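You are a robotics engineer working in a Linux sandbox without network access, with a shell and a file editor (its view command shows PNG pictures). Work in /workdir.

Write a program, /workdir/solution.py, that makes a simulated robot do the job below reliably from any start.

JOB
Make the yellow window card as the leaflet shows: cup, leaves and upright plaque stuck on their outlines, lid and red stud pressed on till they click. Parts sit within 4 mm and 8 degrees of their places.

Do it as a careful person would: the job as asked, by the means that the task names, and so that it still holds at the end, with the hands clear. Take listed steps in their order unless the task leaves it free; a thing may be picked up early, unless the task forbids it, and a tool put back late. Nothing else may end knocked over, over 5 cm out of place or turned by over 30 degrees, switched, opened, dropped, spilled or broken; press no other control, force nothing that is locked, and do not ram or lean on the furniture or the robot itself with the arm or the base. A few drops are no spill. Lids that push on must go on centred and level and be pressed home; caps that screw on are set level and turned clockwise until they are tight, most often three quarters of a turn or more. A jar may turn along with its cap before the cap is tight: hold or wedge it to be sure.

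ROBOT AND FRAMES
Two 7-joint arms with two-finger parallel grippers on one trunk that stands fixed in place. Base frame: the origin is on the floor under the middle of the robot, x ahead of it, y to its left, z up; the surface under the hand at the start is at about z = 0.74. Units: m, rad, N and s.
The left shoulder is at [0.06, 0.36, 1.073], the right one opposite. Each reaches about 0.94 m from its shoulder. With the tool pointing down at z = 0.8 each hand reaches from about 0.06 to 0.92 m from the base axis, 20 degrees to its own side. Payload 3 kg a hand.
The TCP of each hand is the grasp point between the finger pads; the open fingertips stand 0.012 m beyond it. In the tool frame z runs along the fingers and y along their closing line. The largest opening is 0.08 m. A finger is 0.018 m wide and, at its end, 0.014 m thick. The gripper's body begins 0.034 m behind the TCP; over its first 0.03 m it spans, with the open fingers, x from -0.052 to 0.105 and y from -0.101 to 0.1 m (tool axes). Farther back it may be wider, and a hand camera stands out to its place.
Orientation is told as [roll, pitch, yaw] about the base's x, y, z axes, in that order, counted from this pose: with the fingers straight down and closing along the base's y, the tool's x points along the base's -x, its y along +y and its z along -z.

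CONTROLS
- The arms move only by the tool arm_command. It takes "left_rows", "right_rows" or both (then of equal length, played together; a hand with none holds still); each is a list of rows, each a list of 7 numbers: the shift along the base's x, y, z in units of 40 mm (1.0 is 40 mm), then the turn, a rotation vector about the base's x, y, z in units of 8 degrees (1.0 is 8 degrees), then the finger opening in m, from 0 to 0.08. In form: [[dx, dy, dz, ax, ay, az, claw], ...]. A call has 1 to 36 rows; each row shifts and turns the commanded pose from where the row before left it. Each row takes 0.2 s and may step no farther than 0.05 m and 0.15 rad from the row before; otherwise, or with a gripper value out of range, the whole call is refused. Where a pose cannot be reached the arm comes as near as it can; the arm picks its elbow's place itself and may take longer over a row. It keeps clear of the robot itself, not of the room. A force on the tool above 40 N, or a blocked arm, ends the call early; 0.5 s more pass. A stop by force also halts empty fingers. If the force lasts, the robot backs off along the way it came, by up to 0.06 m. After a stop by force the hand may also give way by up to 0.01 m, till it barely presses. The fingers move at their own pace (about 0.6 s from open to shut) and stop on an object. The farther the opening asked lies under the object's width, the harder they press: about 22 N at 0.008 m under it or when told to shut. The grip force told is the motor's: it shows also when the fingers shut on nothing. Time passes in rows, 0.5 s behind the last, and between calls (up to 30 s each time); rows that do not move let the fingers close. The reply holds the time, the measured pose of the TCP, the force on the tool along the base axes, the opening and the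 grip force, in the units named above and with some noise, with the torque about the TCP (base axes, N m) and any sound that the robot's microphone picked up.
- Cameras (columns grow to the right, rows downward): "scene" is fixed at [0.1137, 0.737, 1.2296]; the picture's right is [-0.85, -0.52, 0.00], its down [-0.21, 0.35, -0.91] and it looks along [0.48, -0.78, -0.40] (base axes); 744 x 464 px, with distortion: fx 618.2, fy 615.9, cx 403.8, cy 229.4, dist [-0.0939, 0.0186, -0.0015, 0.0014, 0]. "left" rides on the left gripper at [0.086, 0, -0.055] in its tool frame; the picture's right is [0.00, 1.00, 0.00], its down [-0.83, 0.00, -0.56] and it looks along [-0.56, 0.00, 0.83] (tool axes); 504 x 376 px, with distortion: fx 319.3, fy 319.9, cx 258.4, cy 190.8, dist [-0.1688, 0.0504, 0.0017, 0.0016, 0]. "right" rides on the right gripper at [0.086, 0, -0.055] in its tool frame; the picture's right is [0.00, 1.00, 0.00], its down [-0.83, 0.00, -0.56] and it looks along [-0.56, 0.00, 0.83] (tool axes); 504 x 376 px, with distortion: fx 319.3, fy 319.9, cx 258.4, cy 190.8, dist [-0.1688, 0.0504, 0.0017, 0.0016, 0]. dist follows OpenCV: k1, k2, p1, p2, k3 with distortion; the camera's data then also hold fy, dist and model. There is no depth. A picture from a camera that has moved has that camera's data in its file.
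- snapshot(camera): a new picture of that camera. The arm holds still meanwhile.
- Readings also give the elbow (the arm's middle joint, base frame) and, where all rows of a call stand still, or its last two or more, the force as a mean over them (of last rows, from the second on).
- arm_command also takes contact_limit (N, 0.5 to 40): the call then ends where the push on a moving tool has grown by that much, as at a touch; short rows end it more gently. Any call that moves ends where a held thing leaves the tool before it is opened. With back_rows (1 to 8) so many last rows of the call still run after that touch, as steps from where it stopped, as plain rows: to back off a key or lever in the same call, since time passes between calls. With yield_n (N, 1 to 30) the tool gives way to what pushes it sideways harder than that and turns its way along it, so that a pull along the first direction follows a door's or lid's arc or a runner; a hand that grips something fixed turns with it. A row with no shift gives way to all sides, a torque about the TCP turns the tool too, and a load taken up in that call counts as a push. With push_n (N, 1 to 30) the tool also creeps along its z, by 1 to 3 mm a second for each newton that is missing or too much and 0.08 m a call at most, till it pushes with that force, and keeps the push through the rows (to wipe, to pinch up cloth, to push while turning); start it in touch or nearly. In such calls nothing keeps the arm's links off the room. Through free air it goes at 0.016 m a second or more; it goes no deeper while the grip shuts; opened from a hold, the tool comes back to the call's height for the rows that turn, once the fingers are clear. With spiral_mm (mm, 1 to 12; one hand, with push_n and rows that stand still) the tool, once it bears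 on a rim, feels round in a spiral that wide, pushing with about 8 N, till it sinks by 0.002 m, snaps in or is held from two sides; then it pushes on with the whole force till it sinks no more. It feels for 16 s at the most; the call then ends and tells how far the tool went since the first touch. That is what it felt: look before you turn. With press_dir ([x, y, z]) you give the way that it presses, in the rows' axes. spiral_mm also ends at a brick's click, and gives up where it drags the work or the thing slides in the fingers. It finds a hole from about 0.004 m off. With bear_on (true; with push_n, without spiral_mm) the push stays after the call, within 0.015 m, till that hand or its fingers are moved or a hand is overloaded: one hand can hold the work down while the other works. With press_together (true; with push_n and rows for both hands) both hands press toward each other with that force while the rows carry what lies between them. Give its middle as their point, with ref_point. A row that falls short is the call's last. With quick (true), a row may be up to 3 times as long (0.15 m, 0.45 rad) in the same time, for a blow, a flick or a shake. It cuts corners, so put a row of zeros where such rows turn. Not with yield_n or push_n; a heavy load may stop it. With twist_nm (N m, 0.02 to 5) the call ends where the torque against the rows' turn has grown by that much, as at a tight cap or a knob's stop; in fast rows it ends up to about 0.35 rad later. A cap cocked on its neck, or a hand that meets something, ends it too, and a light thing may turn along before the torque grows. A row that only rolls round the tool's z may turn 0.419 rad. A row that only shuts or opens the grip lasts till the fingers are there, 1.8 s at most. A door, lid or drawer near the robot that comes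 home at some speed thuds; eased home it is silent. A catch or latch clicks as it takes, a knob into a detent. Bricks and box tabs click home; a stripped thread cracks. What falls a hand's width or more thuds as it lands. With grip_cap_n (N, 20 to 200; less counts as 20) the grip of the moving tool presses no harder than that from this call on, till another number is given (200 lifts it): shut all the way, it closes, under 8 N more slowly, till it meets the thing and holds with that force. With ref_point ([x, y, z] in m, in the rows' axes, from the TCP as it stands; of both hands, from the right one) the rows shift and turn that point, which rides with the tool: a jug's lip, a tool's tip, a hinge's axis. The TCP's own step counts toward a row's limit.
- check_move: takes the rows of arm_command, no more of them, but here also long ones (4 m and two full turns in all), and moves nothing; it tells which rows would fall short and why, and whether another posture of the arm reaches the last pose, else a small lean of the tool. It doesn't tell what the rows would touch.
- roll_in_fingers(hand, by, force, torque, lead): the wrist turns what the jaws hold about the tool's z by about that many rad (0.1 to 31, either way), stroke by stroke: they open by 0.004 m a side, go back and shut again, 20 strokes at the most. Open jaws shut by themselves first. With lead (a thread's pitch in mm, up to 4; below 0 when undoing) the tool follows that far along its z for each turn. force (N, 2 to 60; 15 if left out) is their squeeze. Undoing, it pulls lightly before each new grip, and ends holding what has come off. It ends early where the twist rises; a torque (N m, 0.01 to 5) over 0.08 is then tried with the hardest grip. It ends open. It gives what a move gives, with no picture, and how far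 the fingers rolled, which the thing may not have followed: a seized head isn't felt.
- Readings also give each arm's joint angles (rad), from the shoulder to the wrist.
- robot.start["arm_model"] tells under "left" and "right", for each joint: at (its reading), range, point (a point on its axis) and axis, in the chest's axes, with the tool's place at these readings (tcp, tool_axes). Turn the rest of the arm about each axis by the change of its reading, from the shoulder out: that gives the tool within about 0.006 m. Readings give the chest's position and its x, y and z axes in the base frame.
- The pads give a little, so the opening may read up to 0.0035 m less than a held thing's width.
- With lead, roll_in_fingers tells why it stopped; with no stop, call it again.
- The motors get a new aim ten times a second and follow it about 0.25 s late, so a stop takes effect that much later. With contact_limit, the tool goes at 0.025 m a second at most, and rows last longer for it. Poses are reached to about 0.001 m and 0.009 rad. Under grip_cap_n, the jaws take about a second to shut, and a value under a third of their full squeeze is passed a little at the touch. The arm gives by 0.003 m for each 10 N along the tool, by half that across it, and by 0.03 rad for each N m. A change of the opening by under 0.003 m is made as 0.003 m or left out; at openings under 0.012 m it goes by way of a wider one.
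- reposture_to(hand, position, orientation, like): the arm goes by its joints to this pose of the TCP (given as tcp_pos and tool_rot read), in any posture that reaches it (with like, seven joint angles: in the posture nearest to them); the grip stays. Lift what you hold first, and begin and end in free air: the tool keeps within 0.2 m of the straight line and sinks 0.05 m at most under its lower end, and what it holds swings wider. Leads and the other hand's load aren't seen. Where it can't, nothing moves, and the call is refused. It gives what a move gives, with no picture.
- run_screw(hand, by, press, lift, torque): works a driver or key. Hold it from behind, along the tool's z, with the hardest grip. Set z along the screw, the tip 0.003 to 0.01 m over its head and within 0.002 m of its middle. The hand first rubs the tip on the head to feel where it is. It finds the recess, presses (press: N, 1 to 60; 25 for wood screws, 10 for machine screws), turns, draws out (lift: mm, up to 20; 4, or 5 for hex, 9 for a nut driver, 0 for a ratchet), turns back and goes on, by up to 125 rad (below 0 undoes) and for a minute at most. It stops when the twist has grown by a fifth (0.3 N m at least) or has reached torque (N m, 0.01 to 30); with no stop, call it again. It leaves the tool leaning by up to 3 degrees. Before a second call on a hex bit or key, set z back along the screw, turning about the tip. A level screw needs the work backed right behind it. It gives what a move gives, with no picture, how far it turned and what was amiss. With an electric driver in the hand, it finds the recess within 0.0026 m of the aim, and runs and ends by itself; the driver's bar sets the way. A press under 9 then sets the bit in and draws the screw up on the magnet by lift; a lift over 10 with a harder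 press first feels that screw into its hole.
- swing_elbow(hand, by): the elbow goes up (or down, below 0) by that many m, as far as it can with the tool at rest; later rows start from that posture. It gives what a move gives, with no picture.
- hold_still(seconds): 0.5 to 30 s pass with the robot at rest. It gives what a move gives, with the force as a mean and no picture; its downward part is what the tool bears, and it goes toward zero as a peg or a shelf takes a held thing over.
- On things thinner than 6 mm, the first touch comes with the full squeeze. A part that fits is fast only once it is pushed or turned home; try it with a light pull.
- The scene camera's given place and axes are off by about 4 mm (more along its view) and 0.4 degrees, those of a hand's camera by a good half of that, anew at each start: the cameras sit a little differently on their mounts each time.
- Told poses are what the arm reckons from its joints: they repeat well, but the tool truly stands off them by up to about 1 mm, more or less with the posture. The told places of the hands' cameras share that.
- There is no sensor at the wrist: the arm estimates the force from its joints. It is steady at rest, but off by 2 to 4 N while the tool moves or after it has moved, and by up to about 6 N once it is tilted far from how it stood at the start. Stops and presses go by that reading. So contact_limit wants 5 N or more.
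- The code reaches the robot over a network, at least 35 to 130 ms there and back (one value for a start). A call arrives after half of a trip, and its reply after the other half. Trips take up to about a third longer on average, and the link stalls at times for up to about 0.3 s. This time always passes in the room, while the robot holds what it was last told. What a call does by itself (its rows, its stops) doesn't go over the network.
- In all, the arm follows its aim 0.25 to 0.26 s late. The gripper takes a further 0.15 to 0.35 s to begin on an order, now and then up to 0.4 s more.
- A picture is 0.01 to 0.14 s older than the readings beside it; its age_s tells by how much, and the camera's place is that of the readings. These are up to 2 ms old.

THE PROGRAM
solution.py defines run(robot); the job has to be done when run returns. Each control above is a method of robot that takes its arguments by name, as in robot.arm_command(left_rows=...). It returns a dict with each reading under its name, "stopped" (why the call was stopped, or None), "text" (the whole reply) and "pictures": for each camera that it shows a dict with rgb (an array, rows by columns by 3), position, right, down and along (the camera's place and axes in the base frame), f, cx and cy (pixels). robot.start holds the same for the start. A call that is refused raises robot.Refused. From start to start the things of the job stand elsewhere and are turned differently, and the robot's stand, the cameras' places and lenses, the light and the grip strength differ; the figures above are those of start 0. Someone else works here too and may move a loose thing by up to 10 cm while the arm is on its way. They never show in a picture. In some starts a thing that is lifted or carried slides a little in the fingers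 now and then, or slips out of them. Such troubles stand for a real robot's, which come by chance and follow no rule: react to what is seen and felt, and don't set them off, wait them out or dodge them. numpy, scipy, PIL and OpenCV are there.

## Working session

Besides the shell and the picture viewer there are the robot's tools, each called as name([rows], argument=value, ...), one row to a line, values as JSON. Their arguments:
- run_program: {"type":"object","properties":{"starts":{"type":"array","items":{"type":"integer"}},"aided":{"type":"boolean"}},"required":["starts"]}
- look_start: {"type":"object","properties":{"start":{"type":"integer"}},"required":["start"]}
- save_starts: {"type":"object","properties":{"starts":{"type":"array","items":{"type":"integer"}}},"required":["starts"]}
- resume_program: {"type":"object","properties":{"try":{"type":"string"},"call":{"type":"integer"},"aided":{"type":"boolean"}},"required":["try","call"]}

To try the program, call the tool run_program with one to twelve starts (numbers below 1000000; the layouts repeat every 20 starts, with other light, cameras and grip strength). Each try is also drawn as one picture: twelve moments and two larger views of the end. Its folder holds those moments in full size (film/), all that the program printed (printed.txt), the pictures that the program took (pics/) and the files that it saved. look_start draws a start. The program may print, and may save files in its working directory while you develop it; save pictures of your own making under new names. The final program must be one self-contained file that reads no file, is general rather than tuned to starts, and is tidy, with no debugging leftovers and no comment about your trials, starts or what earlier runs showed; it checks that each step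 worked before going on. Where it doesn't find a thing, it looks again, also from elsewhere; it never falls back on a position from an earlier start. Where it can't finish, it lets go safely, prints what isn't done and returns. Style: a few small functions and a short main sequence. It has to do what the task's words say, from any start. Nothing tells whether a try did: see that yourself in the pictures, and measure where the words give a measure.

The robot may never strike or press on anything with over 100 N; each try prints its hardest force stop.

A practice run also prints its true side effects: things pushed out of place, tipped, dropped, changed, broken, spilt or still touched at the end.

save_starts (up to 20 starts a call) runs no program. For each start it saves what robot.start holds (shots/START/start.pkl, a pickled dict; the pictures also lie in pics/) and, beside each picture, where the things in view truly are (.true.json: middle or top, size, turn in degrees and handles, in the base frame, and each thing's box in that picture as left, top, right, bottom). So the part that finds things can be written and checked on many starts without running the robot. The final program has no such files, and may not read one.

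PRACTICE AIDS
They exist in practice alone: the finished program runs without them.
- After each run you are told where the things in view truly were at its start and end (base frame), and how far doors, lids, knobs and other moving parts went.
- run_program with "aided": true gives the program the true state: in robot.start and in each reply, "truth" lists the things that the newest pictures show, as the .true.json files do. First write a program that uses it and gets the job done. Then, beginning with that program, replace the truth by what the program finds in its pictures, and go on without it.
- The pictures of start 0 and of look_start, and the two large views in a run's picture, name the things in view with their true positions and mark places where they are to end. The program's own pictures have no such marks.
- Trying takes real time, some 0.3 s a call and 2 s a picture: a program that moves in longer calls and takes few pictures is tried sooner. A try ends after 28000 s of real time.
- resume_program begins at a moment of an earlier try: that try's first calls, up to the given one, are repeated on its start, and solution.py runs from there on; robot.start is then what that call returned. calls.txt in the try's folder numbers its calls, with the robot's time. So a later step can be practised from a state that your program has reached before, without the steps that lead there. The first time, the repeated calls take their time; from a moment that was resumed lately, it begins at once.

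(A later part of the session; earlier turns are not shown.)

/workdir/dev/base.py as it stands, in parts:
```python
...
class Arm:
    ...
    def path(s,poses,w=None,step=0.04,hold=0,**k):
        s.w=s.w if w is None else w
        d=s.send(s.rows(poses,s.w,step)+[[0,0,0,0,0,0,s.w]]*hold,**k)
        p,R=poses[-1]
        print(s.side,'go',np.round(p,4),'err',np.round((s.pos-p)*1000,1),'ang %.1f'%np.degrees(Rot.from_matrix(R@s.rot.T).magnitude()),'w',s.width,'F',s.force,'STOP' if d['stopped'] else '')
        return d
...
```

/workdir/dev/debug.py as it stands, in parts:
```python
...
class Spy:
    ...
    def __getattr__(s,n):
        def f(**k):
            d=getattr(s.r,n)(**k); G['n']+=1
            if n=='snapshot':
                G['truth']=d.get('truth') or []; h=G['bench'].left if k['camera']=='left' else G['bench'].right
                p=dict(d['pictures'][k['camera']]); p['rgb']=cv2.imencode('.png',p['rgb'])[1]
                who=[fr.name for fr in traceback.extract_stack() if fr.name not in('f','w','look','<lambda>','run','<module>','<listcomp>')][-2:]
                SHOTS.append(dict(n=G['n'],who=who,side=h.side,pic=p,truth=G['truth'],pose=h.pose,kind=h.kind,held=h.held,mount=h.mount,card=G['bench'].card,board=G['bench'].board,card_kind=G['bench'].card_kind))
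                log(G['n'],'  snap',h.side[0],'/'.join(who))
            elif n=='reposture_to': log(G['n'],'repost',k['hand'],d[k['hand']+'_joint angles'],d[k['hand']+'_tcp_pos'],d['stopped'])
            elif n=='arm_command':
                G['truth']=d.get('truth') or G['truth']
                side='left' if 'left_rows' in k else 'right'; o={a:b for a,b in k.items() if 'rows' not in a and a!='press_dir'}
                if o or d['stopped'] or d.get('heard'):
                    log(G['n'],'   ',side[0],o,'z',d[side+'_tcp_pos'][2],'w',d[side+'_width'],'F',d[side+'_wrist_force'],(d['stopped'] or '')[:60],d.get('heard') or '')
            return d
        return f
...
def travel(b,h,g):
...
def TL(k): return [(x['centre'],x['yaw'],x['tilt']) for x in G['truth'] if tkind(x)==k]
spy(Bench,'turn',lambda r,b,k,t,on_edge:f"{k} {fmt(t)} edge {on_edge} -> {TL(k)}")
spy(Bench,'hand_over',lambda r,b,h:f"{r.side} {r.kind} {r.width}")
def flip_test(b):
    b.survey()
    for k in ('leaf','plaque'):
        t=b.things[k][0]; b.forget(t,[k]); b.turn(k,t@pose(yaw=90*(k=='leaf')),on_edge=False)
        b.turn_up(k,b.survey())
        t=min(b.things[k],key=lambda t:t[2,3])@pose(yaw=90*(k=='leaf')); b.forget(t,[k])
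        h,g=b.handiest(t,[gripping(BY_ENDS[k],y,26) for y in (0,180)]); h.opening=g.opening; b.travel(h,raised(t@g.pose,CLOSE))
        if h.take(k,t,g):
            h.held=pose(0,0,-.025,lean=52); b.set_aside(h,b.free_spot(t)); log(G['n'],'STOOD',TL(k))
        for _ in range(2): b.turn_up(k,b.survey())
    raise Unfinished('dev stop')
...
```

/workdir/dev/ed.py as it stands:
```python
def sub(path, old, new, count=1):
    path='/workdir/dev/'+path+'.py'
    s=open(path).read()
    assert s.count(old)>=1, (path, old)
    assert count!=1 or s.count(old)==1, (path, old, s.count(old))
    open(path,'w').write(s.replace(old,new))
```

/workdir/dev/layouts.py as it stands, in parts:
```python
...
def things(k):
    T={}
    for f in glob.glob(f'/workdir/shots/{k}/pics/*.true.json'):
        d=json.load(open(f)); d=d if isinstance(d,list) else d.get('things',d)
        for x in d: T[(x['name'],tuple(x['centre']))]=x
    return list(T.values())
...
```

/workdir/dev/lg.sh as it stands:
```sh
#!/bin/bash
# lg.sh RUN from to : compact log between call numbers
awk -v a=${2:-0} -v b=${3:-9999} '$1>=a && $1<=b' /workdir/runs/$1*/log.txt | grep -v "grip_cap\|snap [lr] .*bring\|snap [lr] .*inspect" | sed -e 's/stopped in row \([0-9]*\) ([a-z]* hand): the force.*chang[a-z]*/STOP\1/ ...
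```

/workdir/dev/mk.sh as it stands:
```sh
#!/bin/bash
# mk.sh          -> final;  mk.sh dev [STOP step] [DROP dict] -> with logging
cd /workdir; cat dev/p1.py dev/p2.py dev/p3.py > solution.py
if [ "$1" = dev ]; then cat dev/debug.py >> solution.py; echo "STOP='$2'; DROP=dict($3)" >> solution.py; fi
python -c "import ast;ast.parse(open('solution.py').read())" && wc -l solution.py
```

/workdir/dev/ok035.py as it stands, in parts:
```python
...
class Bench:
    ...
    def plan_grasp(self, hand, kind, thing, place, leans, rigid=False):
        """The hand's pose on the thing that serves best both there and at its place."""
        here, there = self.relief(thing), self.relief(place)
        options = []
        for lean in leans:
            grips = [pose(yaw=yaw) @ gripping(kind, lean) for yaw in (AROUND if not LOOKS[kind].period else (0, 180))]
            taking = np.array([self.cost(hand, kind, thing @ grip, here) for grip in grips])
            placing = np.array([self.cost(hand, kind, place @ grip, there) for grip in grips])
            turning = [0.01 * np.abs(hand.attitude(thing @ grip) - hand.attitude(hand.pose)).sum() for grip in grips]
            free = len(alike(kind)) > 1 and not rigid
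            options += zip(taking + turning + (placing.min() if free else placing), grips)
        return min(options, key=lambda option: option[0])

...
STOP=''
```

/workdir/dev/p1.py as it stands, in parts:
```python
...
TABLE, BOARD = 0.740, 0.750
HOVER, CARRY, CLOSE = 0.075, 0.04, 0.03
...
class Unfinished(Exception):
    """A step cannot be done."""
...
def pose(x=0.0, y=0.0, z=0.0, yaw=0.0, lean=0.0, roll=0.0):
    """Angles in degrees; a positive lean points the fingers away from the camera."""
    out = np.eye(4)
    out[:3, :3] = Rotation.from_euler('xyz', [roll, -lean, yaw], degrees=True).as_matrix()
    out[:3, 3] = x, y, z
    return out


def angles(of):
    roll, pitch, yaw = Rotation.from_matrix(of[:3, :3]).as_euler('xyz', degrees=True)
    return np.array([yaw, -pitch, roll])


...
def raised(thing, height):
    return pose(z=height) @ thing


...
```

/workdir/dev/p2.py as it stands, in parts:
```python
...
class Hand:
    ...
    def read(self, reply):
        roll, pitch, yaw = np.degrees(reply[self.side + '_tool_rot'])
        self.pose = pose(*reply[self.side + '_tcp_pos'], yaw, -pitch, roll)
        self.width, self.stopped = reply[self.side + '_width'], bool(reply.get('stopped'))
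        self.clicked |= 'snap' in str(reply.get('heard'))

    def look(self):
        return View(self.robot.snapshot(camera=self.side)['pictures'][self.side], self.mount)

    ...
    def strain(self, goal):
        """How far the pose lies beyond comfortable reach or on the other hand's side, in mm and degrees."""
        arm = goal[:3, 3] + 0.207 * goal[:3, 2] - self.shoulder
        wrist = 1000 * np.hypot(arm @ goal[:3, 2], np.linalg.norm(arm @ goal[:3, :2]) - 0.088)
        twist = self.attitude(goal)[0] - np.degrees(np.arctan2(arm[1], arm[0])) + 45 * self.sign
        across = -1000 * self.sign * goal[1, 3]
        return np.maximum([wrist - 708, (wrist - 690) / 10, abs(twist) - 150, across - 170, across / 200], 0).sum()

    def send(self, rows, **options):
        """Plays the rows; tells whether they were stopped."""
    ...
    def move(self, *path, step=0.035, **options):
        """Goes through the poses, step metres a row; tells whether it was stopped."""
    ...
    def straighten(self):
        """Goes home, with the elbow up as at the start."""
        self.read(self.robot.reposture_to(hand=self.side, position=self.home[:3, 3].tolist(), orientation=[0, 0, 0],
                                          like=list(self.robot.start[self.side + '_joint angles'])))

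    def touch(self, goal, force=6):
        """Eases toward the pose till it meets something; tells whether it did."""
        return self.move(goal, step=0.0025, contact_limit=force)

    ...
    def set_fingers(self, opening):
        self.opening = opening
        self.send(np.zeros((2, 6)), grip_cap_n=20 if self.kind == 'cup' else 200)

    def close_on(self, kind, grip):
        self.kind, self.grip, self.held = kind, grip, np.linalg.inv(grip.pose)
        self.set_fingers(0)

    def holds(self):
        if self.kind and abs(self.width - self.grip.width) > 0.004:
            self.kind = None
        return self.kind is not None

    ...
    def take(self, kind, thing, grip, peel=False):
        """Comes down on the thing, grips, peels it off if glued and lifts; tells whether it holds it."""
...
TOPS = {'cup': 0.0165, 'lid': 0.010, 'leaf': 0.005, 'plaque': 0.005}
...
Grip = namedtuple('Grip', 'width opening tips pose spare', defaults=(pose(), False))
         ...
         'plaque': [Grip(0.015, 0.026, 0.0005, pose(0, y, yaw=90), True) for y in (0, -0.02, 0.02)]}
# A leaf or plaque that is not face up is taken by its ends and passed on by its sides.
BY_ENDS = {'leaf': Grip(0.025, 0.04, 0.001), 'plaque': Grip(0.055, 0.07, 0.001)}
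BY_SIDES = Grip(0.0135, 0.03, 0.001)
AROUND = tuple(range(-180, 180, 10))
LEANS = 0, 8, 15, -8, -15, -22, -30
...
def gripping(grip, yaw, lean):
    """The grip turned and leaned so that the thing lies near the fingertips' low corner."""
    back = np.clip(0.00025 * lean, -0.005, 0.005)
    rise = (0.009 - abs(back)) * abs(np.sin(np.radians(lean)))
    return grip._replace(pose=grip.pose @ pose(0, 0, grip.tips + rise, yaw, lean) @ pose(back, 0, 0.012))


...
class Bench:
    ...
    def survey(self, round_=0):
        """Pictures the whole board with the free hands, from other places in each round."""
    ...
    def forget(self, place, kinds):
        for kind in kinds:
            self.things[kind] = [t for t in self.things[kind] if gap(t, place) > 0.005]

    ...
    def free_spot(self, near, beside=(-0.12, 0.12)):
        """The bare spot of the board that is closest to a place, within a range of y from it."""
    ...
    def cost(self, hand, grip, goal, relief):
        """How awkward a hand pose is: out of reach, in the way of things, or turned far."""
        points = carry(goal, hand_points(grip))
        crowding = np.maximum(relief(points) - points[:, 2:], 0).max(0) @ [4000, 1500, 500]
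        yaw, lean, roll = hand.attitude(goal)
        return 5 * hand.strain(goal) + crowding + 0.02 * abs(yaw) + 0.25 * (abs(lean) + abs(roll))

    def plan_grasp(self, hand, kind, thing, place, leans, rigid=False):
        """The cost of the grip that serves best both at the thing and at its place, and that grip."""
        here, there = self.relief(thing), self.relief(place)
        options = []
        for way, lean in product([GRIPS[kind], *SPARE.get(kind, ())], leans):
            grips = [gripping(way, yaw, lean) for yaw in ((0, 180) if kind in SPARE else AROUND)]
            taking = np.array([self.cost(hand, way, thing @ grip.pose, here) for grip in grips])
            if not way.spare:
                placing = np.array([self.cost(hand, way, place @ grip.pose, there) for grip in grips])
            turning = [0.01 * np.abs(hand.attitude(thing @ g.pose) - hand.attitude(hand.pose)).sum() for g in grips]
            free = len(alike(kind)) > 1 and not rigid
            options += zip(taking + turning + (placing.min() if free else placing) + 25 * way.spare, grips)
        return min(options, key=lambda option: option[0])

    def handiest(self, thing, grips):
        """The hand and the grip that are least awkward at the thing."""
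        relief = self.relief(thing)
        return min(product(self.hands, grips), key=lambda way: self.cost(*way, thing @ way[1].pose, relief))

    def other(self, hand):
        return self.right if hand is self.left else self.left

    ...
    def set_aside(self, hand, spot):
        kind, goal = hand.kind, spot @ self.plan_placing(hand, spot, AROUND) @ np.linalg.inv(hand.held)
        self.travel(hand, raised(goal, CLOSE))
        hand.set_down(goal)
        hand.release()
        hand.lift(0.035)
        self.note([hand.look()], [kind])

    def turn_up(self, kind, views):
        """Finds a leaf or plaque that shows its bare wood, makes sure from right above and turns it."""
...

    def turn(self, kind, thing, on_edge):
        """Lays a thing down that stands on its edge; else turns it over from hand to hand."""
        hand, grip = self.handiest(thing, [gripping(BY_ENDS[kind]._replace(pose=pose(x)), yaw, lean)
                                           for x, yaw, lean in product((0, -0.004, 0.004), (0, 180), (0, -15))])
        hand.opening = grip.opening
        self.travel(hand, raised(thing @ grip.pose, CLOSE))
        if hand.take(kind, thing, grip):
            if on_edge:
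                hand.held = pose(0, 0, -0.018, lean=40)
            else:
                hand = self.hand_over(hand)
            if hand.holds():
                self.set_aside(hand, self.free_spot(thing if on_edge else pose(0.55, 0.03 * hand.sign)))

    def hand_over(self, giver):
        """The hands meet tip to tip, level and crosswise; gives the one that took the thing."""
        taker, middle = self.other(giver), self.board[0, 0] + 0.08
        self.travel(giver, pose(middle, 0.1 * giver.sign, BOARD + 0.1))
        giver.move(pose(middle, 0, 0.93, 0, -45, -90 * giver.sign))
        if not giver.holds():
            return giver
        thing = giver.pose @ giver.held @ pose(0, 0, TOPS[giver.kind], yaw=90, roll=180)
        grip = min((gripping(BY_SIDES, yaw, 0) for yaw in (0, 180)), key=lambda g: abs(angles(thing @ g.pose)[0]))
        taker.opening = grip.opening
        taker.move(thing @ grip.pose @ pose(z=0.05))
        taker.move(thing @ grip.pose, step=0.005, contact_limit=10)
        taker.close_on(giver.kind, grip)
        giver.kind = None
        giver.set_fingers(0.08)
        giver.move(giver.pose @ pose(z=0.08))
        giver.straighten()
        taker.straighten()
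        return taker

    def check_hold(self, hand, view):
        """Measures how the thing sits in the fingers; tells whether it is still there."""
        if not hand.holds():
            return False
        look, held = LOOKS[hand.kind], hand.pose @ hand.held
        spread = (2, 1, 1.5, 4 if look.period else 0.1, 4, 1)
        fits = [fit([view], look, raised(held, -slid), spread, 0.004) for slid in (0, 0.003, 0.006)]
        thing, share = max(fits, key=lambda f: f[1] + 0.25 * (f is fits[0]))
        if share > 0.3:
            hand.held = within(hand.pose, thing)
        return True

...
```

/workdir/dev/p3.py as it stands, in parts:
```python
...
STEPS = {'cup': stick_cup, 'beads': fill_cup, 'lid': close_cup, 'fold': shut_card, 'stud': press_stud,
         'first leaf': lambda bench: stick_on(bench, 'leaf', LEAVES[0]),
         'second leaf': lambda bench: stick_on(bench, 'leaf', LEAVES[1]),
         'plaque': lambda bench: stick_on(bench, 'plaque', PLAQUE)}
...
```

```bash
cd /workdir; dev/lg.sh 046_start308 68 140 150 | grep -v "snap\|survey" | tail -22; echo; dev/lg.sh 046_start309 18 115 150 | grep -v "snap\|survey" | head -24
```

```text
68 set_aside [460.0 30.0 750.0][0 0 0]
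68 turn leaf [459.6 29.9 750.0][90.7 0 0] edge False -> [([0.68, -0.235, 0.761], -90.0, 0), ([0.46, 0.031, 0.752], 1.0, 0)]
72     l c8 z 0.7685 w 0.0397 F [1.5, 0.9, 2.6]  
113     r c8 z 0.7716 w 0.0699 F [-0.3, -2.6, -2.3]  
119     l c10 z 0.9306 w 0.0299 F [1.4, 2.9, 1.0]  
122     r {} z 0.9305 w 0.0798 F [0.6, -0.3, -2.0] stopped in row 3 (right hand): the arm was blocked (forearm  
123 repost right [-0.965, 1.253, 1.316, 2.349, 1.047, 0.466, -0.25] [0.507, 0331, 0.9308] stopped (right hand): the arm was blocked (forearm on someth
124 repost left [0.009, -0.639, 0.024, 2.864, 0.021, 0.915, 0.019] [0.3804, 0.3499, 1.0005] None
124 hand_over left plaque 0.0148
125     r {} z 0.9314 w 0.0798 F [2.5, 0.2, -3.0] stopped in row 4 (right hand): the arm was blocked; the comm 
126     r {} z 0.9378 w 0.0798 F [3.0, -0.1, -3.3] stopped in row 2 (right hand): the arm was blocked; the comm 
127     r {} z 0.9377 w 0.0798 F [2.3, 0.4, -3.5] stopped in row 2 (right hand): the arm was blocked; the comm 
128     r {} z 0.945 w 0.0798 F [1.6, -1.2, -2.9] stopped in row 2 (right hand): the arm was blocked; the comm 
129     r {} z 0.9538 w 0.0798 F [2.4, -1.6, -3.6] stopped in row 4 (right hand): the arm was blocked (forearm  
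132     l c6 z 0.8597 w 0.0148 F [1.3, 0.5, 1.4]  
133     l c6 z 0.7536 w 0.0148 F [0.6, 0.2, 0.5] STOP29 

40     r c8 z 0.7755 w 0.04 F [-0.3, -0.8, 0]  
88     r c8 z 0.7725 w 0.07 F [0.3, -0.2, -0.1]  
92     r {} z 0.9142 w 0.0548 F [0.5, -0.5, -0.7] stopped in row 13 (right hand): the arm was blocked; the com 
94     l c10 z 0.9083 w 0.0298 F [-1.1, 4.4, -2.1]  
97     r {} z 0.9142 w 0.0798 F [-0.6, -0.5, 0.7] stopped in row 2 (right hand): the arm was blocked (forearm  
98 repost right [-0.798, 0.981, 1.227, 2.271, 0.824, 0.562, 096] [0.5096, 021, 0.9133] stopped (right hand): the arm was blocked (forearm on something
99 repost left [-0.531, -0.747, 0.593, 2.845, 0.466, 1.005, -0.337] [0.3798, 0.3505, 1.0001] None
99 hand_over left plaque 0.0151
100     r {} z 0.9138 w 0.0798 F [-0.3, -0.4, 0.5] stopped in row 4 (right hand): the arm was blocked; the comm 
101     r {} z 0.929 w 0.0798 F [-0.3, 0.2, 1.0] stopped in row 3 (right hand): the arm was blocked; the comm 
102     r {} z 0.9304 w 0.0798 F [0.2, -0.7, 0.4] stopped in row 2 (right hand): the arm was blocked; the comm 
103     r {} z 0.9323 w 0.0798 F [0.1, -0.7, 0.6] stopped in row 2 (right hand): the arm was blocked; the comm 
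104     r {} z 0.9354 w 0.0798 F [0, 0.3, 0.3] stopped in row 2 (right hand): the arm was blocked; the comm 
107     l c6 z 0.8602 w 0.0151 F [-1.3, 2.6, -0.3]  
108     l c6 z 0.7507 w 0.0148 F [-1.0, -0.2, 0.4] STOP30 
```

```bash
cd /workdir; cat > /tmp/e.py <<'EOF'
import sys; sys.path.insert(0,'dev')
from ed import sub
sub('p2','''    def straighten(self):
        """Goes home, with the elbow up as at the start."""
        self.read(self.robot.reposture_to(hand=self.side, position=self.home[:3, 3].tolist(), orientation=[0, 0, 0],
''','''    def straighten(self, goal):
        """Goes to the place with the fingers down and the elbow up, as at the start."""
        self.read(self.robot.reposture_to(hand=self.side, position=goal[:3, 3].tolist(), orientation=[0, 0, 0],
''')
sub('p2','''        taker, middle = self.other(giver), self.board[0, 0] + 0.08
        self.travel(giver, pose(middle, 0.1 * giver.sign, BOARD + 0.1))
        giver.move(pose(middle, 0, 0.93, 0, -45, -90 * giver.sign))
        if not giver.holds():
            return giver
        thing''','''        taker, meeting = self.other(giver), pose(self.board[0, 0] + 0.12, 0.15, 0.93)
        self.travel(giver, meeting @ pose(0, 0.05 * giver.sign, -0.08))
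        giver.move(meeting @ pose(lean=-45, roll=-90 * giver.sign))
        thing''')
sub('p2','''        taker.move(thing @ grip.pose @ pose(z=0.05))
        taker.move(thing @ grip.pose, step=0.005, contact_limit=10)
        taker.close_on(giver.kind, grip)
''','''        if giver.holds():
            taker.move(thing @ grip.pose @ pose(z=0.05))
            taker.move(thing @ grip.pose, step=0.005, contact_limit=10)
            taker.close_on(giver.kind, grip)
''')
sub('p2','''        giver.straighten()
        taker.straighten()
''','''        giver.straighten(giver.home)
        taker.straighten(meeting @ pose(y=0.1 * taker.sign))
''')
EOF
python /tmp/e.py; sed -i "s/gripping(BY_ENDS\[k\],y,26)/gripping(BY_ENDS[k],y,24)/" dev/debug.py
sed -i "s/d\[k\['hand'\]+'_tcp_pos'\],d\['stopped'\])/d[k['hand']+'_elbow'],d['stopped'])/; s/^            return d$/            if 'right_elbow' in d: G['ey']=min(G.get('ey',0),d['right_elbow'][1])\n            return d/; s/{r.side} {r.kind} {r.width}/& min elbow y {G.pop('ey')}/" dev/debug.py; dev/mk.sh dev flip
```

```text
1199 solution.py
```

run_program(starts=[309,302], aided=true)

```text
start 309: the program ran to its end; ended at 341 s after 175 calls; force stops 0; side effects: none; picture: runs/047_start309/film.png
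truly, at the start (base frame, m): yellow window card middle [0.659, 0.021, 0.754], turned 99.0 degrees; shaker cup middle [0.688, 0.387, 0.758], turned 73.0 degrees; gold shaker bead middle [0.682, 0.163, 0.754], turned -54.0 degrees; gold shaker bead middle [0.629, 0.391, 0.754], turned 101.0 degrees; gold shaker bead middle [0.556, 0.388, 0.754], turned 138.0 degrees; stick-on leaf middle [0.68, -0.185, 0.761], turned -90.0 degrees; stick-on leaf middle [0.68, -0.255, 0.761], turned -90.0 degrees; stick-on plaque middle [0.6, -0.22, 0.761], turned -90.0 degrees; shaker lid middle [0.486, 0.168, 0.755], turned 123.0 degrees; red press stud middle [0.478, 0.072, 0.755], turned -58.0 degrees; yellow window card cover middle [0.683, -0.075, 0.76], turned to 11.0 degrees (shut 180.0, open 0.0); pink project board middle [0.59, 0.015, 0.749], turned -90.0 degrees
truly, at the end (base frame, m): yellow window card middle [0.659, 0.022, 0.754], turned 99.0 degrees; shaker cup middle [0.688, 0.387, 0.758], turned 73.0 degrees; gold shaker bead middle [0.682, 0.163, 0.754], turned -54.0 degrees; gold shaker bead middle [0.629, 0.391, 0.754], turned 101.0 degrees; gold shaker bead middle [0.556, 0.388, 0.754], turned 138.0 degrees; stick-on leaf middle [0.681, -0.185, 0.76], turned -110.0 degrees; stick-on leaf middle [0.552, 0.12, 0.752], turned 96.0 degrees; stick-on plaque middle [0.534, 0.14, 0.778], turned 88.0 degrees; shaker lid middle [0.574, 0.211, 0.755], turned 123.0 degrees; red press stud middle [0.475, 0.075, 0.755], turned -57.0 degrees
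truly, parts that move: yellow window card cover turns from 180 (shut) to 0 (open) degrees: 11 at the start, 11 to 11 on the way, 11 at the end
Not done: cup, beads, lid, fold, stud, first leaf, second leaf, plaque (it found no way there; nothing moved).

start 302: the program ran to its end; ended at 308 s after 139 calls; force stops 0; side effects: none; picture: runs/047_start302/film.png
truly, at the start (base frame, m): yellow window card middle [0.683, 0.053, 0.754], turned 125.0 degrees; shaker cup middle [0.696, 0.394, 0.758], turned -10.0 degrees; gold shaker bead middle [0.862, 0.366, 0.754], turned 59.0 degrees; gold shaker bead middle [0.767, 0.312, 0.754], turned -109.0 degrees; gold shaker bead middle [0.755, 0.19, 0.754], turned -44.0 degrees; stick-on leaf middle [0.83, -0.135, 0.761], turned -90.0 degrees; stick-on leaf middle [0.83, -0.205, 0.761], turned -90.0 degrees; stick-on plaque middle [0.75, -0.17, 0.761], turned -90.0 degrees; shaker lid middle [0.593, 0.242, 0.755], turned -97.0 degrees; red press stud middle [0.675, -0.213, 0.755], turned -146.0 degrees; pink project board middle [0.74, 0.065, 0.749], turned -90.0 degrees; yellow window card cover middle [0.747, -0.023, 0.76], turned to 11.0 degrees (shut 180.0, open 0.0)
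truly, at the end (base frame, m): yellow window card middle [0.683, 0.053, 0.754], turned 125.0 degrees; shaker cup middle [0.696, 0.394, 0.758], turned -10.0 degrees; gold shaker bead middle [0.862, 0.366, 0.754], turned 59.0 degrees; gold shaker bead middle [0.767, 0.312, 0.754], turned -110.0 degrees; gold shaker bead middle [0.755, 0.19, 0.754], turned -44.0 degrees; stick-on leaf middle [0.607, -0.088, 0.752], turned -178.0 degrees; stick-on leaf middle [0.83, -0.205, 0.761], turned -90.0 degrees; stick-on plaque middle [0.654, 0.142, 0.752], turned 39.0 degrees; shaker lid middle [0.593, 0.242, 0.755], turned -97.0 degrees; red press stud middle [0.675, -0.213, 0.755], turned -146.0 degrees
truly, parts that move: yellow window card cover turns from 180 (shut) to 0 (open) degrees: 11 at the start, 11 to 11 on the way, 11 at the end
Not done: cup, beads, lid, fold, stud, first leaf, second leaf, plaque (it found no way there; nothing moved).
```

```bash
cd /workdir; for s in 309 302; do grep -E "turn |hand_over|STOOD|Error|passed|left the|blocked" runs/047_start$s/log.txt | cut -c1-200 ; done
```

```text
17     r {} z 0.9159 w 0.0 F [-0.8, -0.8, 0.8] stopped in row 12 (right hand): the held thing left the tool thud
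21 hand_over left None 0.08 min elbow y -0.384
21 turn leaf [679.0 -256.3 759.4][179.5 -0.0 0.0] edge False -> [([0.68, -0.185, 0.761], -90.0, 0), ([0.566, 0.245, 0.756], -100.0, 90)]
51 turn leaf [565.9 245.5 750.0][169.7 -0.0 0.0] edge True -> [([0.68, -0.185, 0.761], -90.0, 0), ([0.573, 0.245, 0.752], -85.0, 180)]
83     r {} z 0.9723 w 0.0304 F [0.8, -1.4, 0.6] stopped in row 7 (right hand): the arm was blocked; the comm 
84     r {'contact_limit': 10} z 0.9712 w 0.0304 F [-0.3, -0.6, 0.0] stopped in row 2 (right hand): the arm was blocked (forearm  
89 repost right [-1.702, 0.73, 1.766, 2.843, -0.668, 0.202, 0.555] [0.1141, -0.5671, 1.3191] stopped (right hand): the arm was blocked; the commanded pose is now the measured one
89 hand_over right leaf 0.0 min elbow y -0.5691
89 turn leaf [572.7 244.9 750.0][-174.4 -0.0 0.0] edge False -> [([0.681, -0.185, 0.76], -110.0, 0), ([0.533, 0.14, 0.756], 0.0, 90)]
116 turn leaf [531.3 139.5 750.0][89.8 -0.0 0.0] edge True -> [([0.681, -0.185, 0.76], -110.0, 0), ([0.552, 0.12, 0.752], 96.0, 180)]
131 hand_over left plaque 0.0151 min elbow y -0.5611
140 turn plaque [599.2 -221.2 759.6][-0.1 -0.0 0.0] edge False -> [([0.521, 0.01, 0.752], 180.0, 180)]
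24 hand_over left leaf 0.0115 min elbow y -0.3811
33 turn leaf [829.4 -135.8 758.2][178.0 -0.0 0.0] edge False -> [([0.609, -0.09, 0.752], -2.0, 180), ([0.83, -0.205, 0.761], -90.0, 0)]
62 hand_over left leaf 0.0115 min elbow y -0.394
71 turn leaf [609.6 -89.5 750.0][87.8 -0.0 0.0] edge False -> [([0.61, -0.089, 0.752], 179.0, 0), ([0.83, -0.205, 0.761], -90.0, 0)]
```

```bash
cd /workdir; cat > /tmp/e.py <<'EOF'
import sys; sys.path.insert(0,'dev')
from ed import sub
s=open('dev/p2.py').read()
a=s.index('    def straighten'); b=s.index('    def touch')
s=s[:a]+'''    def raise_elbow(self):
        self.read(self.robot.swing_elbow(hand=self.side, by=0.3))

'''+s[b:]
a=s.index('    def hand_over'); b=s.index('    def check_hold')
s=s[:a]+'''    def hand_over(self, giver):
        """The hands meet tip to tip, level and crosswise; gives the one that took the thing."""
        taker, meeting = self.other(giver), pose(max(self.board[0, 0] + 0.1, 0.58), 0.13, 0.92)
        apart = {hand: meeting @ pose(y=0.15 * hand.sign) for hand in self.hands}
        self.travel(giver, apart[giver])
        giver.move(meeting @ pose(lean=-45, roll=-90 * giver.sign))
        if giver.holds():
            thing = giver.pose @ giver.held @ pose(0, 0, TOPS[giver.kind], yaw=90, roll=180)
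            grip = min((gripping(BY_SIDES, yaw, 0) for yaw in (0, 180)), key=lambda g: abs(angles(thing @ g.pose)[0]))
            taker.opening = grip.opening
            taker.move(apart[taker], thing @ grip.pose @ pose(z=0.05))
            taker.move(thing @ grip.pose, step=0.005, contact_limit=10)
            taker.close_on(giver.kind, grip)
        giver.kind = None
        giver.set_fingers(0.08)
        for hand in giver, taker:
            hand.move(hand.pose @ pose(z=0.05), apart[hand])
            hand.raise_elbow()
        return taker

'''+s[b:]
open('dev/p2.py','w').write(s)
EOF
python /tmp/e.py; sed -i "s/n=='reposture_to'/n=='swing_elbow'/" dev/debug.py; dev/mk.sh dev flip
```

```text
1198 solution.py
```

run_program(starts=[307,302], aided=true)

```text
start 307: the program ran to its end; ended at 548 s after 267 calls; force stops 0; side effects: none; picture: runs/048_start307/film.png
truly, at the start (base frame, m): yellow window card middle [0.546, 0.185, 0.755], turned -171.0 degrees; shaker cup middle [0.495, 0.318, 0.758], turned 45.0 degrees; gold shaker bead middle [0.419, 0.092, 0.754], turned -84.0 degrees; gold shaker bead middle [0.539, 0.442, 0.754], turned 131.0 degrees; gold shaker bead middle [0.671, 0.315, 0.754], turned 45.0 degrees; stick-on leaf middle [0.63, -0.135, 0.761], turned -90.0 degrees; stick-on leaf middle [0.63, -0.205, 0.761], turned -90.0 degrees; stick-on plaque middle [0.55, -0.17, 0.761], turned -90.0 degrees; shaker lid middle [0.64, 0.411, 0.755], turned 122.0 degrees; red press stud middle [0.713, -0.256, 0.745], turned -75.0 degrees; pink project board middle [0.54, 0.065, 0.749], turned -90.0 degrees; yellow window card cover middle [0.642, 0.209, 0.762], turned to 11.0 degrees (shut 180.0, open 0.0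); window card leaflet middle [0.875, -0.013, 0.873], turned -94.0 degrees
truly, at the end (base frame, m): yellow window card middle [0.545, 0.185, 0.755], turned -171.0 degrees; shaker cup middle [0.495, 0.318, 0.758], turned 45.0 degrees; gold shaker bead middle [0.419, 0.092, 0.754], turned -84.0 degrees; gold shaker bead middle [0.539, 0.442, 0.754], turned 131.0 degrees; gold shaker bead middle [0.671, 0.315, 0.754], turned 45.0 degrees; stick-on leaf middle [0.737, 0.048, 0.742], turned 41.0 degrees; stick-on leaf middle [0.632, -0.207, 0.76], turned -92.0 degrees; stick-on plaque middle [0.551, 0.03, 0.752], turned -180.0 degrees; shaker lid middle [0.64, 0.411, 0.755], turned 122.0 degrees; red press stud middle [0.713, -0.256, 0.745], turned -75.0 degrees; yellow window card cover middle [0.642, 0.209, 0.762], turned to 11.0 degrees (shut 180.0, open 0.0); pink project board middle [0.54, 0.065, 0.749], turned -90.0 degrees
truly, parts that move: yellow window card cover turns from 180 (shut) to 0 (open) degrees: 11 at the start, 11 to 11 on the way, 11 at the end
Not done: cup, beads, lid, fold, stud, first leaf, second leaf, plaque (dev stop).

start 302: the program ran to its end; ended at 517 s after 244 calls; force stops 0; side effects: none; picture: runs/048_start302/film.png
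truly, at the start (base frame, m): yellow window card middle [0.683, 0.053, 0.754], turned 125.0 degrees; shaker cup middle [0.696, 0.394, 0.758], turned -10.0 degrees; gold shaker bead middle [0.862, 0.366, 0.754], turned 59.0 degrees; gold shaker bead middle [0.767, 0.312, 0.754], turned -109.0 degrees; gold shaker bead middle [0.755, 0.19, 0.754], turned -44.0 degrees; stick-on leaf middle [0.83, -0.135, 0.761], turned -90.0 degrees; stick-on leaf middle [0.83, -0.205, 0.761], turned -90.0 degrees; stick-on plaque middle [0.75, -0.17, 0.761], turned -90.0 degrees; shaker lid middle [0.593, 0.242, 0.755], turned -97.0 degrees; red press stud middle [0.675, -0.213, 0.755], turned -146.0 degrees; pink project board middle [0.74, 0.065, 0.749], turned -90.0 degrees; yellow window card cover middle [0.747, -0.023, 0.76], turned to 11.0 degrees (shut 180.0, open 0.0)
truly, at the end (base frame, m): yellow window card middle [0.683, 0.053, 0.754], turned 125.0 degrees; shaker cup middle [0.696, 0.394, 0.758], turned -10.0 degrees; gold shaker bead middle [0.862, 0.366, 0.754], turned 59.0 degrees; gold shaker bead middle [0.767, 0.312, 0.754], turned -110.0 degrees; gold shaker bead middle [0.755, 0.19, 0.754], turned -44.0 degrees; stick-on leaf middle [0.607, -0.086, 0.752], turned -179.0 degrees; stick-on leaf middle [0.83, -0.205, 0.761], turned -90.0 degrees; stick-on plaque middle [0.61, 0.131, 0.752], turned 0.0 degrees; shaker lid middle [0.593, 0.242, 0.755], turned -97.0 degrees; red press stud middle [0.675, -0.213, 0.755], turned -146.0 degrees
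truly, parts that move: yellow window card cover turns from 180 (shut) to 0 (open) degrees: 11 at the start, 11 to 11 on the way, 11 at the end
Not done: cup, beads, lid, fold, stud, first leaf, second leaf, plaque (dev stop).
```

```bash
cd /workdir; for s in 307 302; do grep -E "turn |hand_over|STOOD|Error|passed|left the|blocked|repost" runs/048_start$s/log.txt | cut -c1-170 ; done
```

```text
23 repost right [0.574, 0.4, 0.007, 1.929, -0.003, 0.815, 0.585] [0.2271, -0.251, 1.332] None
25 repost left [0.063, 0.155, 0.091, 2.302, -0.026, 0.681, 0.175] [0.1899, 0.344, 1.372] None
25 hand_over left leaf 0.012 min elbow y -0.3939
35 turn leaf [628.9 -134.2 759.4][-179.5 -0.0 -0.0] edge False -> [([0.55, 0.029, 0.752], -179.0, 180), ([0.63, -0.205, 0.761], -90.0, 0)]
59 repost left [0.047, 0.159, 0.106, 2.295, -0.019, 0.691, 0.161] [0.1907, 0.345, 1.3719] None
61 repost right [0.525, 0.398, 0.059, 1.934, -0.038, 0.81, 0.606] [0.2291, -0.256, 1.332] None
61 hand_over right None 0.0801 min elbow y -0.412
61 turn leaf [550.6 29.9 750.0][91.2 -0.0 0.0] edge False -> [([0.556, 0.118, 0.758], -1.0, 91), ([0.63, -0.205, 0.761], -90.0, 0)]
91     l {} z 0.7995 w 0.0 F [0.2, -1.5, 0.8] stopped in row 4 (left hand): the held thing left the tool;  
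95 turn leaf [557.3 118.2 750.0][94.1 -0.0 0.0] edge True -> [([0.518, 0.106, 0.754], 6.0, 179), ([0.632, -0.207, 0.76], -92.0, 0)]
116     r {} z 0.9208 w 0.0297 F [-1.7, 2.7, 2.1] stopped in row 23 (right hand): the arm was blocked; the com 
117     r {'contact_limit': 10} z 0.9209 w 0.0297 F [-1.0, 2.8, 3.6] stopped in row 4 (right hand): the arm was blocked; the comm 
121 repost left [-0.066, 0.162, 0.218, 2.299, -0.049, 0.686, 0.188] [0.192, 0.351, 1.3718] None
122     r {} z 0.9219 w 0.0 F [-0.6, 2.8, 3.1] stopped in row 2 (right hand): the arm was blocked; the comm 
123 repost right [-0.588, 1.3, 1.349, 2.19, 0.428, -0.22, -0.857] [0.3621, -0.4649, 1.1401] None
123 hand_over right leaf 0.0 min elbow y -0.4649
123 turn leaf [517.4 106.2 750.0][100.4 -0.0 0.0] edge False -> [([0.737, 0.048, 0.742], 41.0, 180), ([0.632, -0.207, 0.76], -92.0, 0)]
137 repost right [0.613, 0.4, -0.037, 1.93, 0.023, 0.81, 0.564] [0.224, -0.2479, 1.3318] None
139 repost left [-0.08, 0.161, 0.232, 2.297, -0.056, 0.693, 0.187] [0.1909, 0.352, 1.372] None
139 hand_over left plaque 0.015 min elbow y -0.4649
149 turn plaque [549.0 -169.3 758.8][0.1 0.0 0.0] edge False -> [([0.551, 0.03, 0.752], 180.0, 180)]
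174 repost left [-0.213, 0.166, 0.365, 2.299, -0.094, 0.688, 0.218] [0.1921, 0.3579, 1.372] None
176 repost right [0.637, 0.4, -0.061, 1.934, 0.028, 0.806, 0.557] [0.223, -0.2461, 1.332] None
176 hand_over right plaque 0.015 min elbow y -0.4361
186 turn plaque [551.0 30.3 750.0][89.5 -0.0 0.0] edge False -> [([0.551, -0.03, 0.752], 0.0, 0)]
200 STOOD [([0.558, -0.031, 0.758], -101.0, 90)]
226 turn plaque [557.5 -30.4 750.0][169.6 -0.0 0.0] edge True -> [([0.566, -0.031, 0.752], -90.0, 180)]
251 repost right [0.456, 0.4, 0.131, 1.937, -0.073, 0.808, 0.63] [0.2332, -0.263, 1.332] None
253 repost left [-0.29, 0.173, 0.442, 2.297, -0.115, 0.695, 0.237] [0.193, 0.3632, 1.3707] None
253 hand_over left plaque 0.015 min elbow y -0.3719
263 turn plaque [565.6 -30.3 750.0][179.3 -0.0 0.0] edge False -> [([0.551, 0.03, 0.752], -180.0, 0)]
23 repost right [0.422, 0.646, 0.099, 1.529, -0.065, 0.969, 0.538] [0.2898, -0.248, 1.276] None
25 repost left [0.093, 0.407, 0.037, 1.923, -0.019, 0.812, 0.14] [0.26, 0.3381, 1.3301] None
25 hand_over left leaf 0.0115 min elbow y -0.3739
35 turn leaf [829.7 -135.9 758.5][177.6 -0.0 0.0] edge False -> [([0.609, -0.09, 0.752], -2.0, 180), ([0.83, -0.205, 0.761], -90.0, 0)]
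63 repost right [0.433, 0.649, 0.084, 1.518, -0.058, 0.979, 0.529] [0.2899, -0.2461, 1.2751] None
65 repost left [0.112, 0.41, 0.019, 1.915, -0.01, 0.82, 0.136] [0.26, 0.336, 1.3298] None
65 hand_over left leaf 0.0115 min elbow y -0.3832
75 turn leaf [609.9 -89.7 750.0][87.2 -0.0 0.0] edge False -> [([0.609, -0.09, 0.752], 179.0, 0), ([0.83, -0.205, 0.761], -90.0, 0)]
131 repost right [0.482, 0.641, 0.024, 1.536, -0.009, 0.96, 0.508] [0.2848, -0.24, 1.2772] None
133 repost left [0.276, 0.41, -0.155, 1.92, 0.08, 0.813, 0.079] [0.2569, 0.3183, 1.33] None
133 hand_over left plaque 0.0148 min elbow y -0.3902
143 turn plaque [748.5 -170.7 760.7][-0.1 0.0 -0.0] edge False -> []
168 repost left [0.195, 0.41, -0.072, 1.92, 0.044, 0.812, 0.103] [0.259, 0.3269, 1.33] None
170 repost right [0.56, 0.644, -0.073, 1.529, 0.052, 0.967, 0.468] [0.2798, -0.229, 1.2761] None
170 hand_over right plaque 0.0148 min elbow y -0.453
180 turn plaque [610.9 130.5 750.0][90.0 -0.0 0.0] edge False -> [([0.61, -0.15, 0.752], 0.0, 0)]
194 STOOD [([0.597, -0.138, 0.752], 50.0, 180)]
219 repost right [0.473, 0.648, 0.037, 1.524, -0.024, 0.97, 0.513] [0.2871, -0.241, 1.275] None
221 repost left [0.211, 0.412, -0.089, 1.913, 0.045, 0.822, 0.105] [0.2588, 0.325, 1.33] None
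221 hand_over left plaque 0.0148 min elbow y -0.414
231 turn plaque [599.0 -136.3 750.0][142.4 -0.0 0.0] edge False -> [([0.61, 0.131, 0.752], 0.0, 0)]
```

```bash
cd /workdir; awk '$1>=48 && $1<=60' runs/048_start307/log.txt | cut -c1-140;  awk '$1>=105 && $1<=116' runs/048_start307/log.txt | cut -c1-140; awk '$1>=75 && $1<=120' runs/048_start302/log.txt | grep -v "snap\|survey"| cut -c1-140
```

```text
49   snap l flip_test/turn_up
52     l {'contact_limit': 8} z 0.7627 w 0.0399 F [-2.0, -2.8, 0.9]  
53     l {'grip_cap_n': 200} z 0.7628 w 0.0252 F [-2.0, -2.8, 0.9]  
57     l {'grip_cap_n': 200} z 0.9201 w 0.0801 F [0.6, 0.5, -0.3]  thud
59 repost left [0.047, 0.159, 0.106, 2.295, -0.019, 0.691, 0.161] [0.1907, 0.345, 1.3719] None
107   snap l flip_test/turn_up
110     l {'contact_limit': 8} z 0.7639 w 0.0399 F [-0.8, -2.7, 1.5] stopped in row 6 (left hand): the force on the tool changed  
112     l {'grip_cap_n': 200} z 0.7647 w 0.0249 F [-1.2, -2.1, 1.6]  
116     r {} z 0.9208 w 0.0297 F [-1.7, 2.7, 2.1] stopped in row 23 (right hand): the arm was blocked; the com 
75 set_aside [610.0 -90.0 750.0][0.0 -0.0 0.0]
75 turn leaf [609.9 -89.7 750.0][87.2 -0.0 0.0] edge False -> [([0.609, -0.09, 0.752], 179.0, 0), ([0.83, -0.205, 0.761], -90.0, 0)]
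79     r {'contact_limit': 8} z 0.7696 w 0.04 F [-0.5, 0.0, 3.5]  
80     r {'grip_cap_n': 200} z 0.7698 w 0.0 F [-0.8, -0.2, 2.9]  
82     r {'grip_cap_n': 200} z 0.7709 w 0.0041 F [-0.7, 0.6, 1.9]  
83     r {'grip_cap_n': 200} z 0.7709 w 0.0118 F [-0.7, 0.7, 2.0]  
```

```bash
cd /workdir; cat > /tmp/e.py <<'EOF'
import sys; sys.path.insert(0,'dev')
from ed import sub
sub('p2','''        giver.move(meeting @ pose(lean=-45, roll=-90 * giver.sign))''','''        giver.move(meeting @ pose(lean=45 * giver.sign, roll=-90 * giver.sign))''')
EOF
python /tmp/e.py; cat >> dev/debug.py <<'EOF'
def creep_test(b):
    b.survey(); h=b.right
    for t,off in zip(b.things['leaf'],(3,12)):
        g=gripping(BY_ENDS['leaf'],0,0); t=t@pose(yaw=90); t=min(t,t@pose(yaw=180),key=lambda t:abs(angles(t)[0]-10))
        h.opening=g.opening; b.travel(h,raised(t@g.pose,CLOSE)); h.take('leaf',t@pose(yaw=off),g); W=[h.width]
        for i in range(8): h.send(np.zeros((10,6))); W.append(h.width)
        for i in range(4): h.move(h.pose@pose(.05*(-1)**(i+1))); W.append(h.width)
        h.look(); print(off,W,TL('leaf')); h.kind='leaf'; b.set_aside(h,b.free_spot(t))
    raise Unfinished('dev stop')
_run3=run
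def run(robot):
    if STOP=='creep': STEPS['cup']=creep_test
    _run3(robot)
EOF
dev/mk.sh dev creep
```

```text
1211 solution.py
```

run_program(starts=[307], aided=true)

```text
start 307: the program ran to its end; ended at 117 s after 68 calls; force stops 0; side effects: none; picture: runs/049_start307/film.png
truly, at the start (base frame, m): yellow window card middle [0.546, 0.185, 0.755], turned -171.0 degrees; shaker cup middle [0.495, 0.318, 0.758], turned 45.0 degrees; gold shaker bead middle [0.419, 0.092, 0.754], turned -84.0 degrees; gold shaker bead middle [0.539, 0.442, 0.754], turned 131.0 degrees; gold shaker bead middle [0.671, 0.315, 0.754], turned 45.0 degrees; stick-on leaf middle [0.63, -0.135, 0.761], turned -90.0 degrees; stick-on leaf middle [0.63, -0.205, 0.761], turned -90.0 degrees; stick-on plaque middle [0.55, -0.17, 0.761], turned -90.0 degrees; shaker lid middle [0.64, 0.411, 0.755], turned 122.0 degrees; red press stud middle [0.713, -0.256, 0.745], turned -75.0 degrees; pink project board middle [0.54, 0.065, 0.749], turned -90.0 degrees; yellow window card cover middle [0.642, 0.209, 0.762], turned to 11.0 degrees (shut 180.0, open 0.0); window card leaflet middle [0.875, -0.013, 0.873], turned -94.0 degrees
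truly, at the end (base frame, m): yellow window card middle [0.546, 0.185, 0.755], turned -171.0 degrees; shaker cup middle [0.495, 0.318, 0.758], turned 45.0 degrees; gold shaker bead middle [0.419, 0.092, 0.754], turned -84.0 degrees; gold shaker bead middle [0.539, 0.442, 0.754], turned 131.0 degrees; gold shaker bead middle [0.671, 0.315, 0.754], turned 45.0 degrees; stick-on leaf middle [0.571, -0.095, 0.752], turned -93.0 degrees; stick-on leaf middle [0.622, -0.195, 0.756], turned -84.0 degrees; stick-on plaque middle [0.55, -0.17, 0.761], turned -90.0 degrees; shaker lid middle [0.64, 0.411, 0.755], turned 122.0 degrees; red press stud middle [0.713, -0.256, 0.745], turned -75.0 degrees; yellow window card cover middle [0.642, 0.209, 0.762], turned to 11.0 degrees (shut 180.0, open 0.0); pink project board middle [0.54, 0.065, 0.749], turned -90.0 degrees
truly, parts that move: yellow window card cover turns from 180 (shut) to 0 (open) degrees: 11 at the start, 11 to 11 on the way, 11 at the end
3 [0.0249, 0.0249, 0.0249, 0.0249, 0.0249, 0.0249, 0.0249, 0.0249, 0.0249, 0.0249, 0.0249, 0.0249, 0.0249] [([0.629, -0.135, 0.796], -90.0, 0), ([0.63, -0.205, 0.761], -90.0, 0)]
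12 [0.0243, 0.0, 0.0, 0.0, 0.0, 0.0, 0.0, 0.0, 0.0, 0.0, 0.0, 0.0, 0.0] [([0.571, -0.095, 0.752], -93.0, 0), ([0.622, -0.195, 0.756], -84.0, 46)]
Not done: cup, beads, lid, fold, stud, first leaf, second leaf, plaque (dev stop).
```

```bash
cd /workdir; cat > /tmp/e.py <<'EOF'
import sys; sys.path.insert(0,'dev')
from ed import sub
sub('p2','''# A leaf or plaque that is not face up is taken by its ends and passed on by its sides.
BY_ENDS = {'leaf': Grip(0.025, 0.04, 0.001), 'plaque': Grip(0.055, 0.07, 0.001)}
BY_SIDES = Grip(0.0135, 0.03, 0.001)
''','''# A leaf or plaque that is not face up has its y along it; one hand takes its ends, the other its sides.
BY_ENDS = {'leaf': Grip(0.025, 0.04, 0.001, spare=True), 'plaque': Grip(0.055, 0.07, 0.001, spare=True)}
BY_SIDES = Grip(0.0135, 0.028, 0.001, pose(yaw=90))
''')
sub('p2','''        return 5 * hand.strain(goal) + crowding + 0.02 * abs(yaw) + 0.25 * (abs(lean) + abs(roll))''',
'''        return 5 * hand.strain(goal) + crowding + 0.02 * abs(yaw) + 0.25 * (abs(lean) + abs(roll)) + 25 * grip.spare''')
sub('p2','''(placing.min() if free else placing) + 25 * way.spare, grips)''','''(placing.min() if free else placing), grips)''')
s=open('dev/p2.py').read()
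a=s.index('    def turn(self'); b=s.index('    def check_hold')
s=s[:a]+'''    def turn(self, kind, thing, on_edge):
        """Lays a thing down that stands on its edge; else turns it over from hand to hand."""
        ways = [way._replace(pose=way.pose @ pose(x)) for way in (BY_ENDS[kind], BY_SIDES)[:2 - on_edge]
                for x in (0, -0.004, 0.004) if way.spare or not x]
        hand, grip = self.handiest(thing, [gripping(*way) for way in product(ways, (0, 180), (0, -15))])
        hand.opening = grip.opening
        self.travel(hand, raised(thing @ grip.pose, CLOSE))
        if not hand.take(kind, thing, grip):
            return
        if on_edge:
            hand.held = pose(0, 0, -0.018, lean=40)
        else:
            hand = self.hand_over(hand, BY_SIDES if grip.spare else BY_ENDS[kind])
            thing = pose(0.55, 0.03 * hand.sign)
        if hand.holds():
            self.set_aside(hand, self.free_spot(thing))

    def hand_over(self, giver, way):
        """The hands meet tip to tip, level and crosswise; gives the one that has the thing then."""
        taker, meeting = self.other(giver), pose(max(self.board[0, 0] + 0.1, 0.58), 0.13, 0.92)
        apart = {hand: meeting @ pose(y=0.15 * hand.sign) for hand in self.hands}
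        self.travel(giver, raised(apart[giver], -0.1))
        giver.move(apart[giver], meeting @ pose(lean=45 * giver.sign, roll=-90 * giver.sign))
        if giver.holds():
            thing = giver.pose @ giver.held @ pose(z=TOPS[giver.kind], roll=180)
            grip = min((gripping(way, yaw, 0) for yaw in (0, 180)), key=lambda g: abs(angles(thing @ g.pose)[0]))
            taker.opening = grip.opening
            taker.move(apart[taker], thing @ grip.pose @ pose(z=0.05))
            taker.move(thing @ grip.pose, step=0.005, contact_limit=10)
            taker.close_on(giver.kind, grip)
        empty, keeper = (giver, taker) if taker.holds() else (taker, giver)
        empty.kind = None
        empty.set_fingers(0.08)
        for hand in empty, keeper:
            hand.move(hand.pose @ pose(z=0.05), apart[hand])
            hand.raise_elbow()
        return keeper

'''+s[b:]
open('dev/p2.py','w').write(s)
s=open('dev/debug.py').read()
s=s.replace("lambda r,b,h:f\"{r.side} {r.kind}","lambda r,b,h,w:f\"{r.side} {r.kind}").replace("""    for k in ('leaf','plaque'):
        t=b.things[k][0]; b.forget(t,[k]); b.turn(k,t@pose(yaw=90*(k=='leaf')),on_edge=False)
""","""    for k in ('leaf','plaque'):
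        t=b.things[k][0]; b.forget(t,[k]); b.turn(k,t@pose(yaw=90*(k=='leaf')),on_edge=False)
        b.turn_up(k,b.survey())
        if k=='leaf': continue
""").replace("""        b.turn_up(k,b.survey())
        t=min""","""        t=min""")
open('dev/debug.py','w').write(s)
EOF
python /tmp/e.py; grep -n "def flip_test" -A14 dev/debug.py | cut -c1-100; dev/mk.sh dev flip
```

```text
90:def flip_test(b):
91-    b.survey()
92-    for k in ('leaf','plaque'):
93-        t=b.things[k][0]; b.forget(t,[k]); b.turn(k,t@pose(yaw=90*(k=='leaf')),on_edge=False)
94-        b.turn_up(k,b.survey())
95-        if k=='leaf': continue
96-        t=min(b.things[k],key=lambda t:t[2,3])@pose(yaw=90*(k=='leaf')); b.forget(t,[k])
97-        h,g=b.handiest(t,[gripping(BY_ENDS[k],y,24) for y in (0,180)]); h.opening=g.opening; b.tr
98-        if h.take(k,t,g):
99-            h.held=pose(0,0,-.025,lean=52); b.set_aside(h,b.free_spot(t)); log(G['n'],'STOOD',TL(
100-        for _ in range(2): b.turn_up(k,b.survey())
101-    raise Unfinished('dev stop')
102-_run2=run
103-def run(robot):
104-    if STOP=='flip': STEPS['cup']=flip_test
1216 solution.py
```

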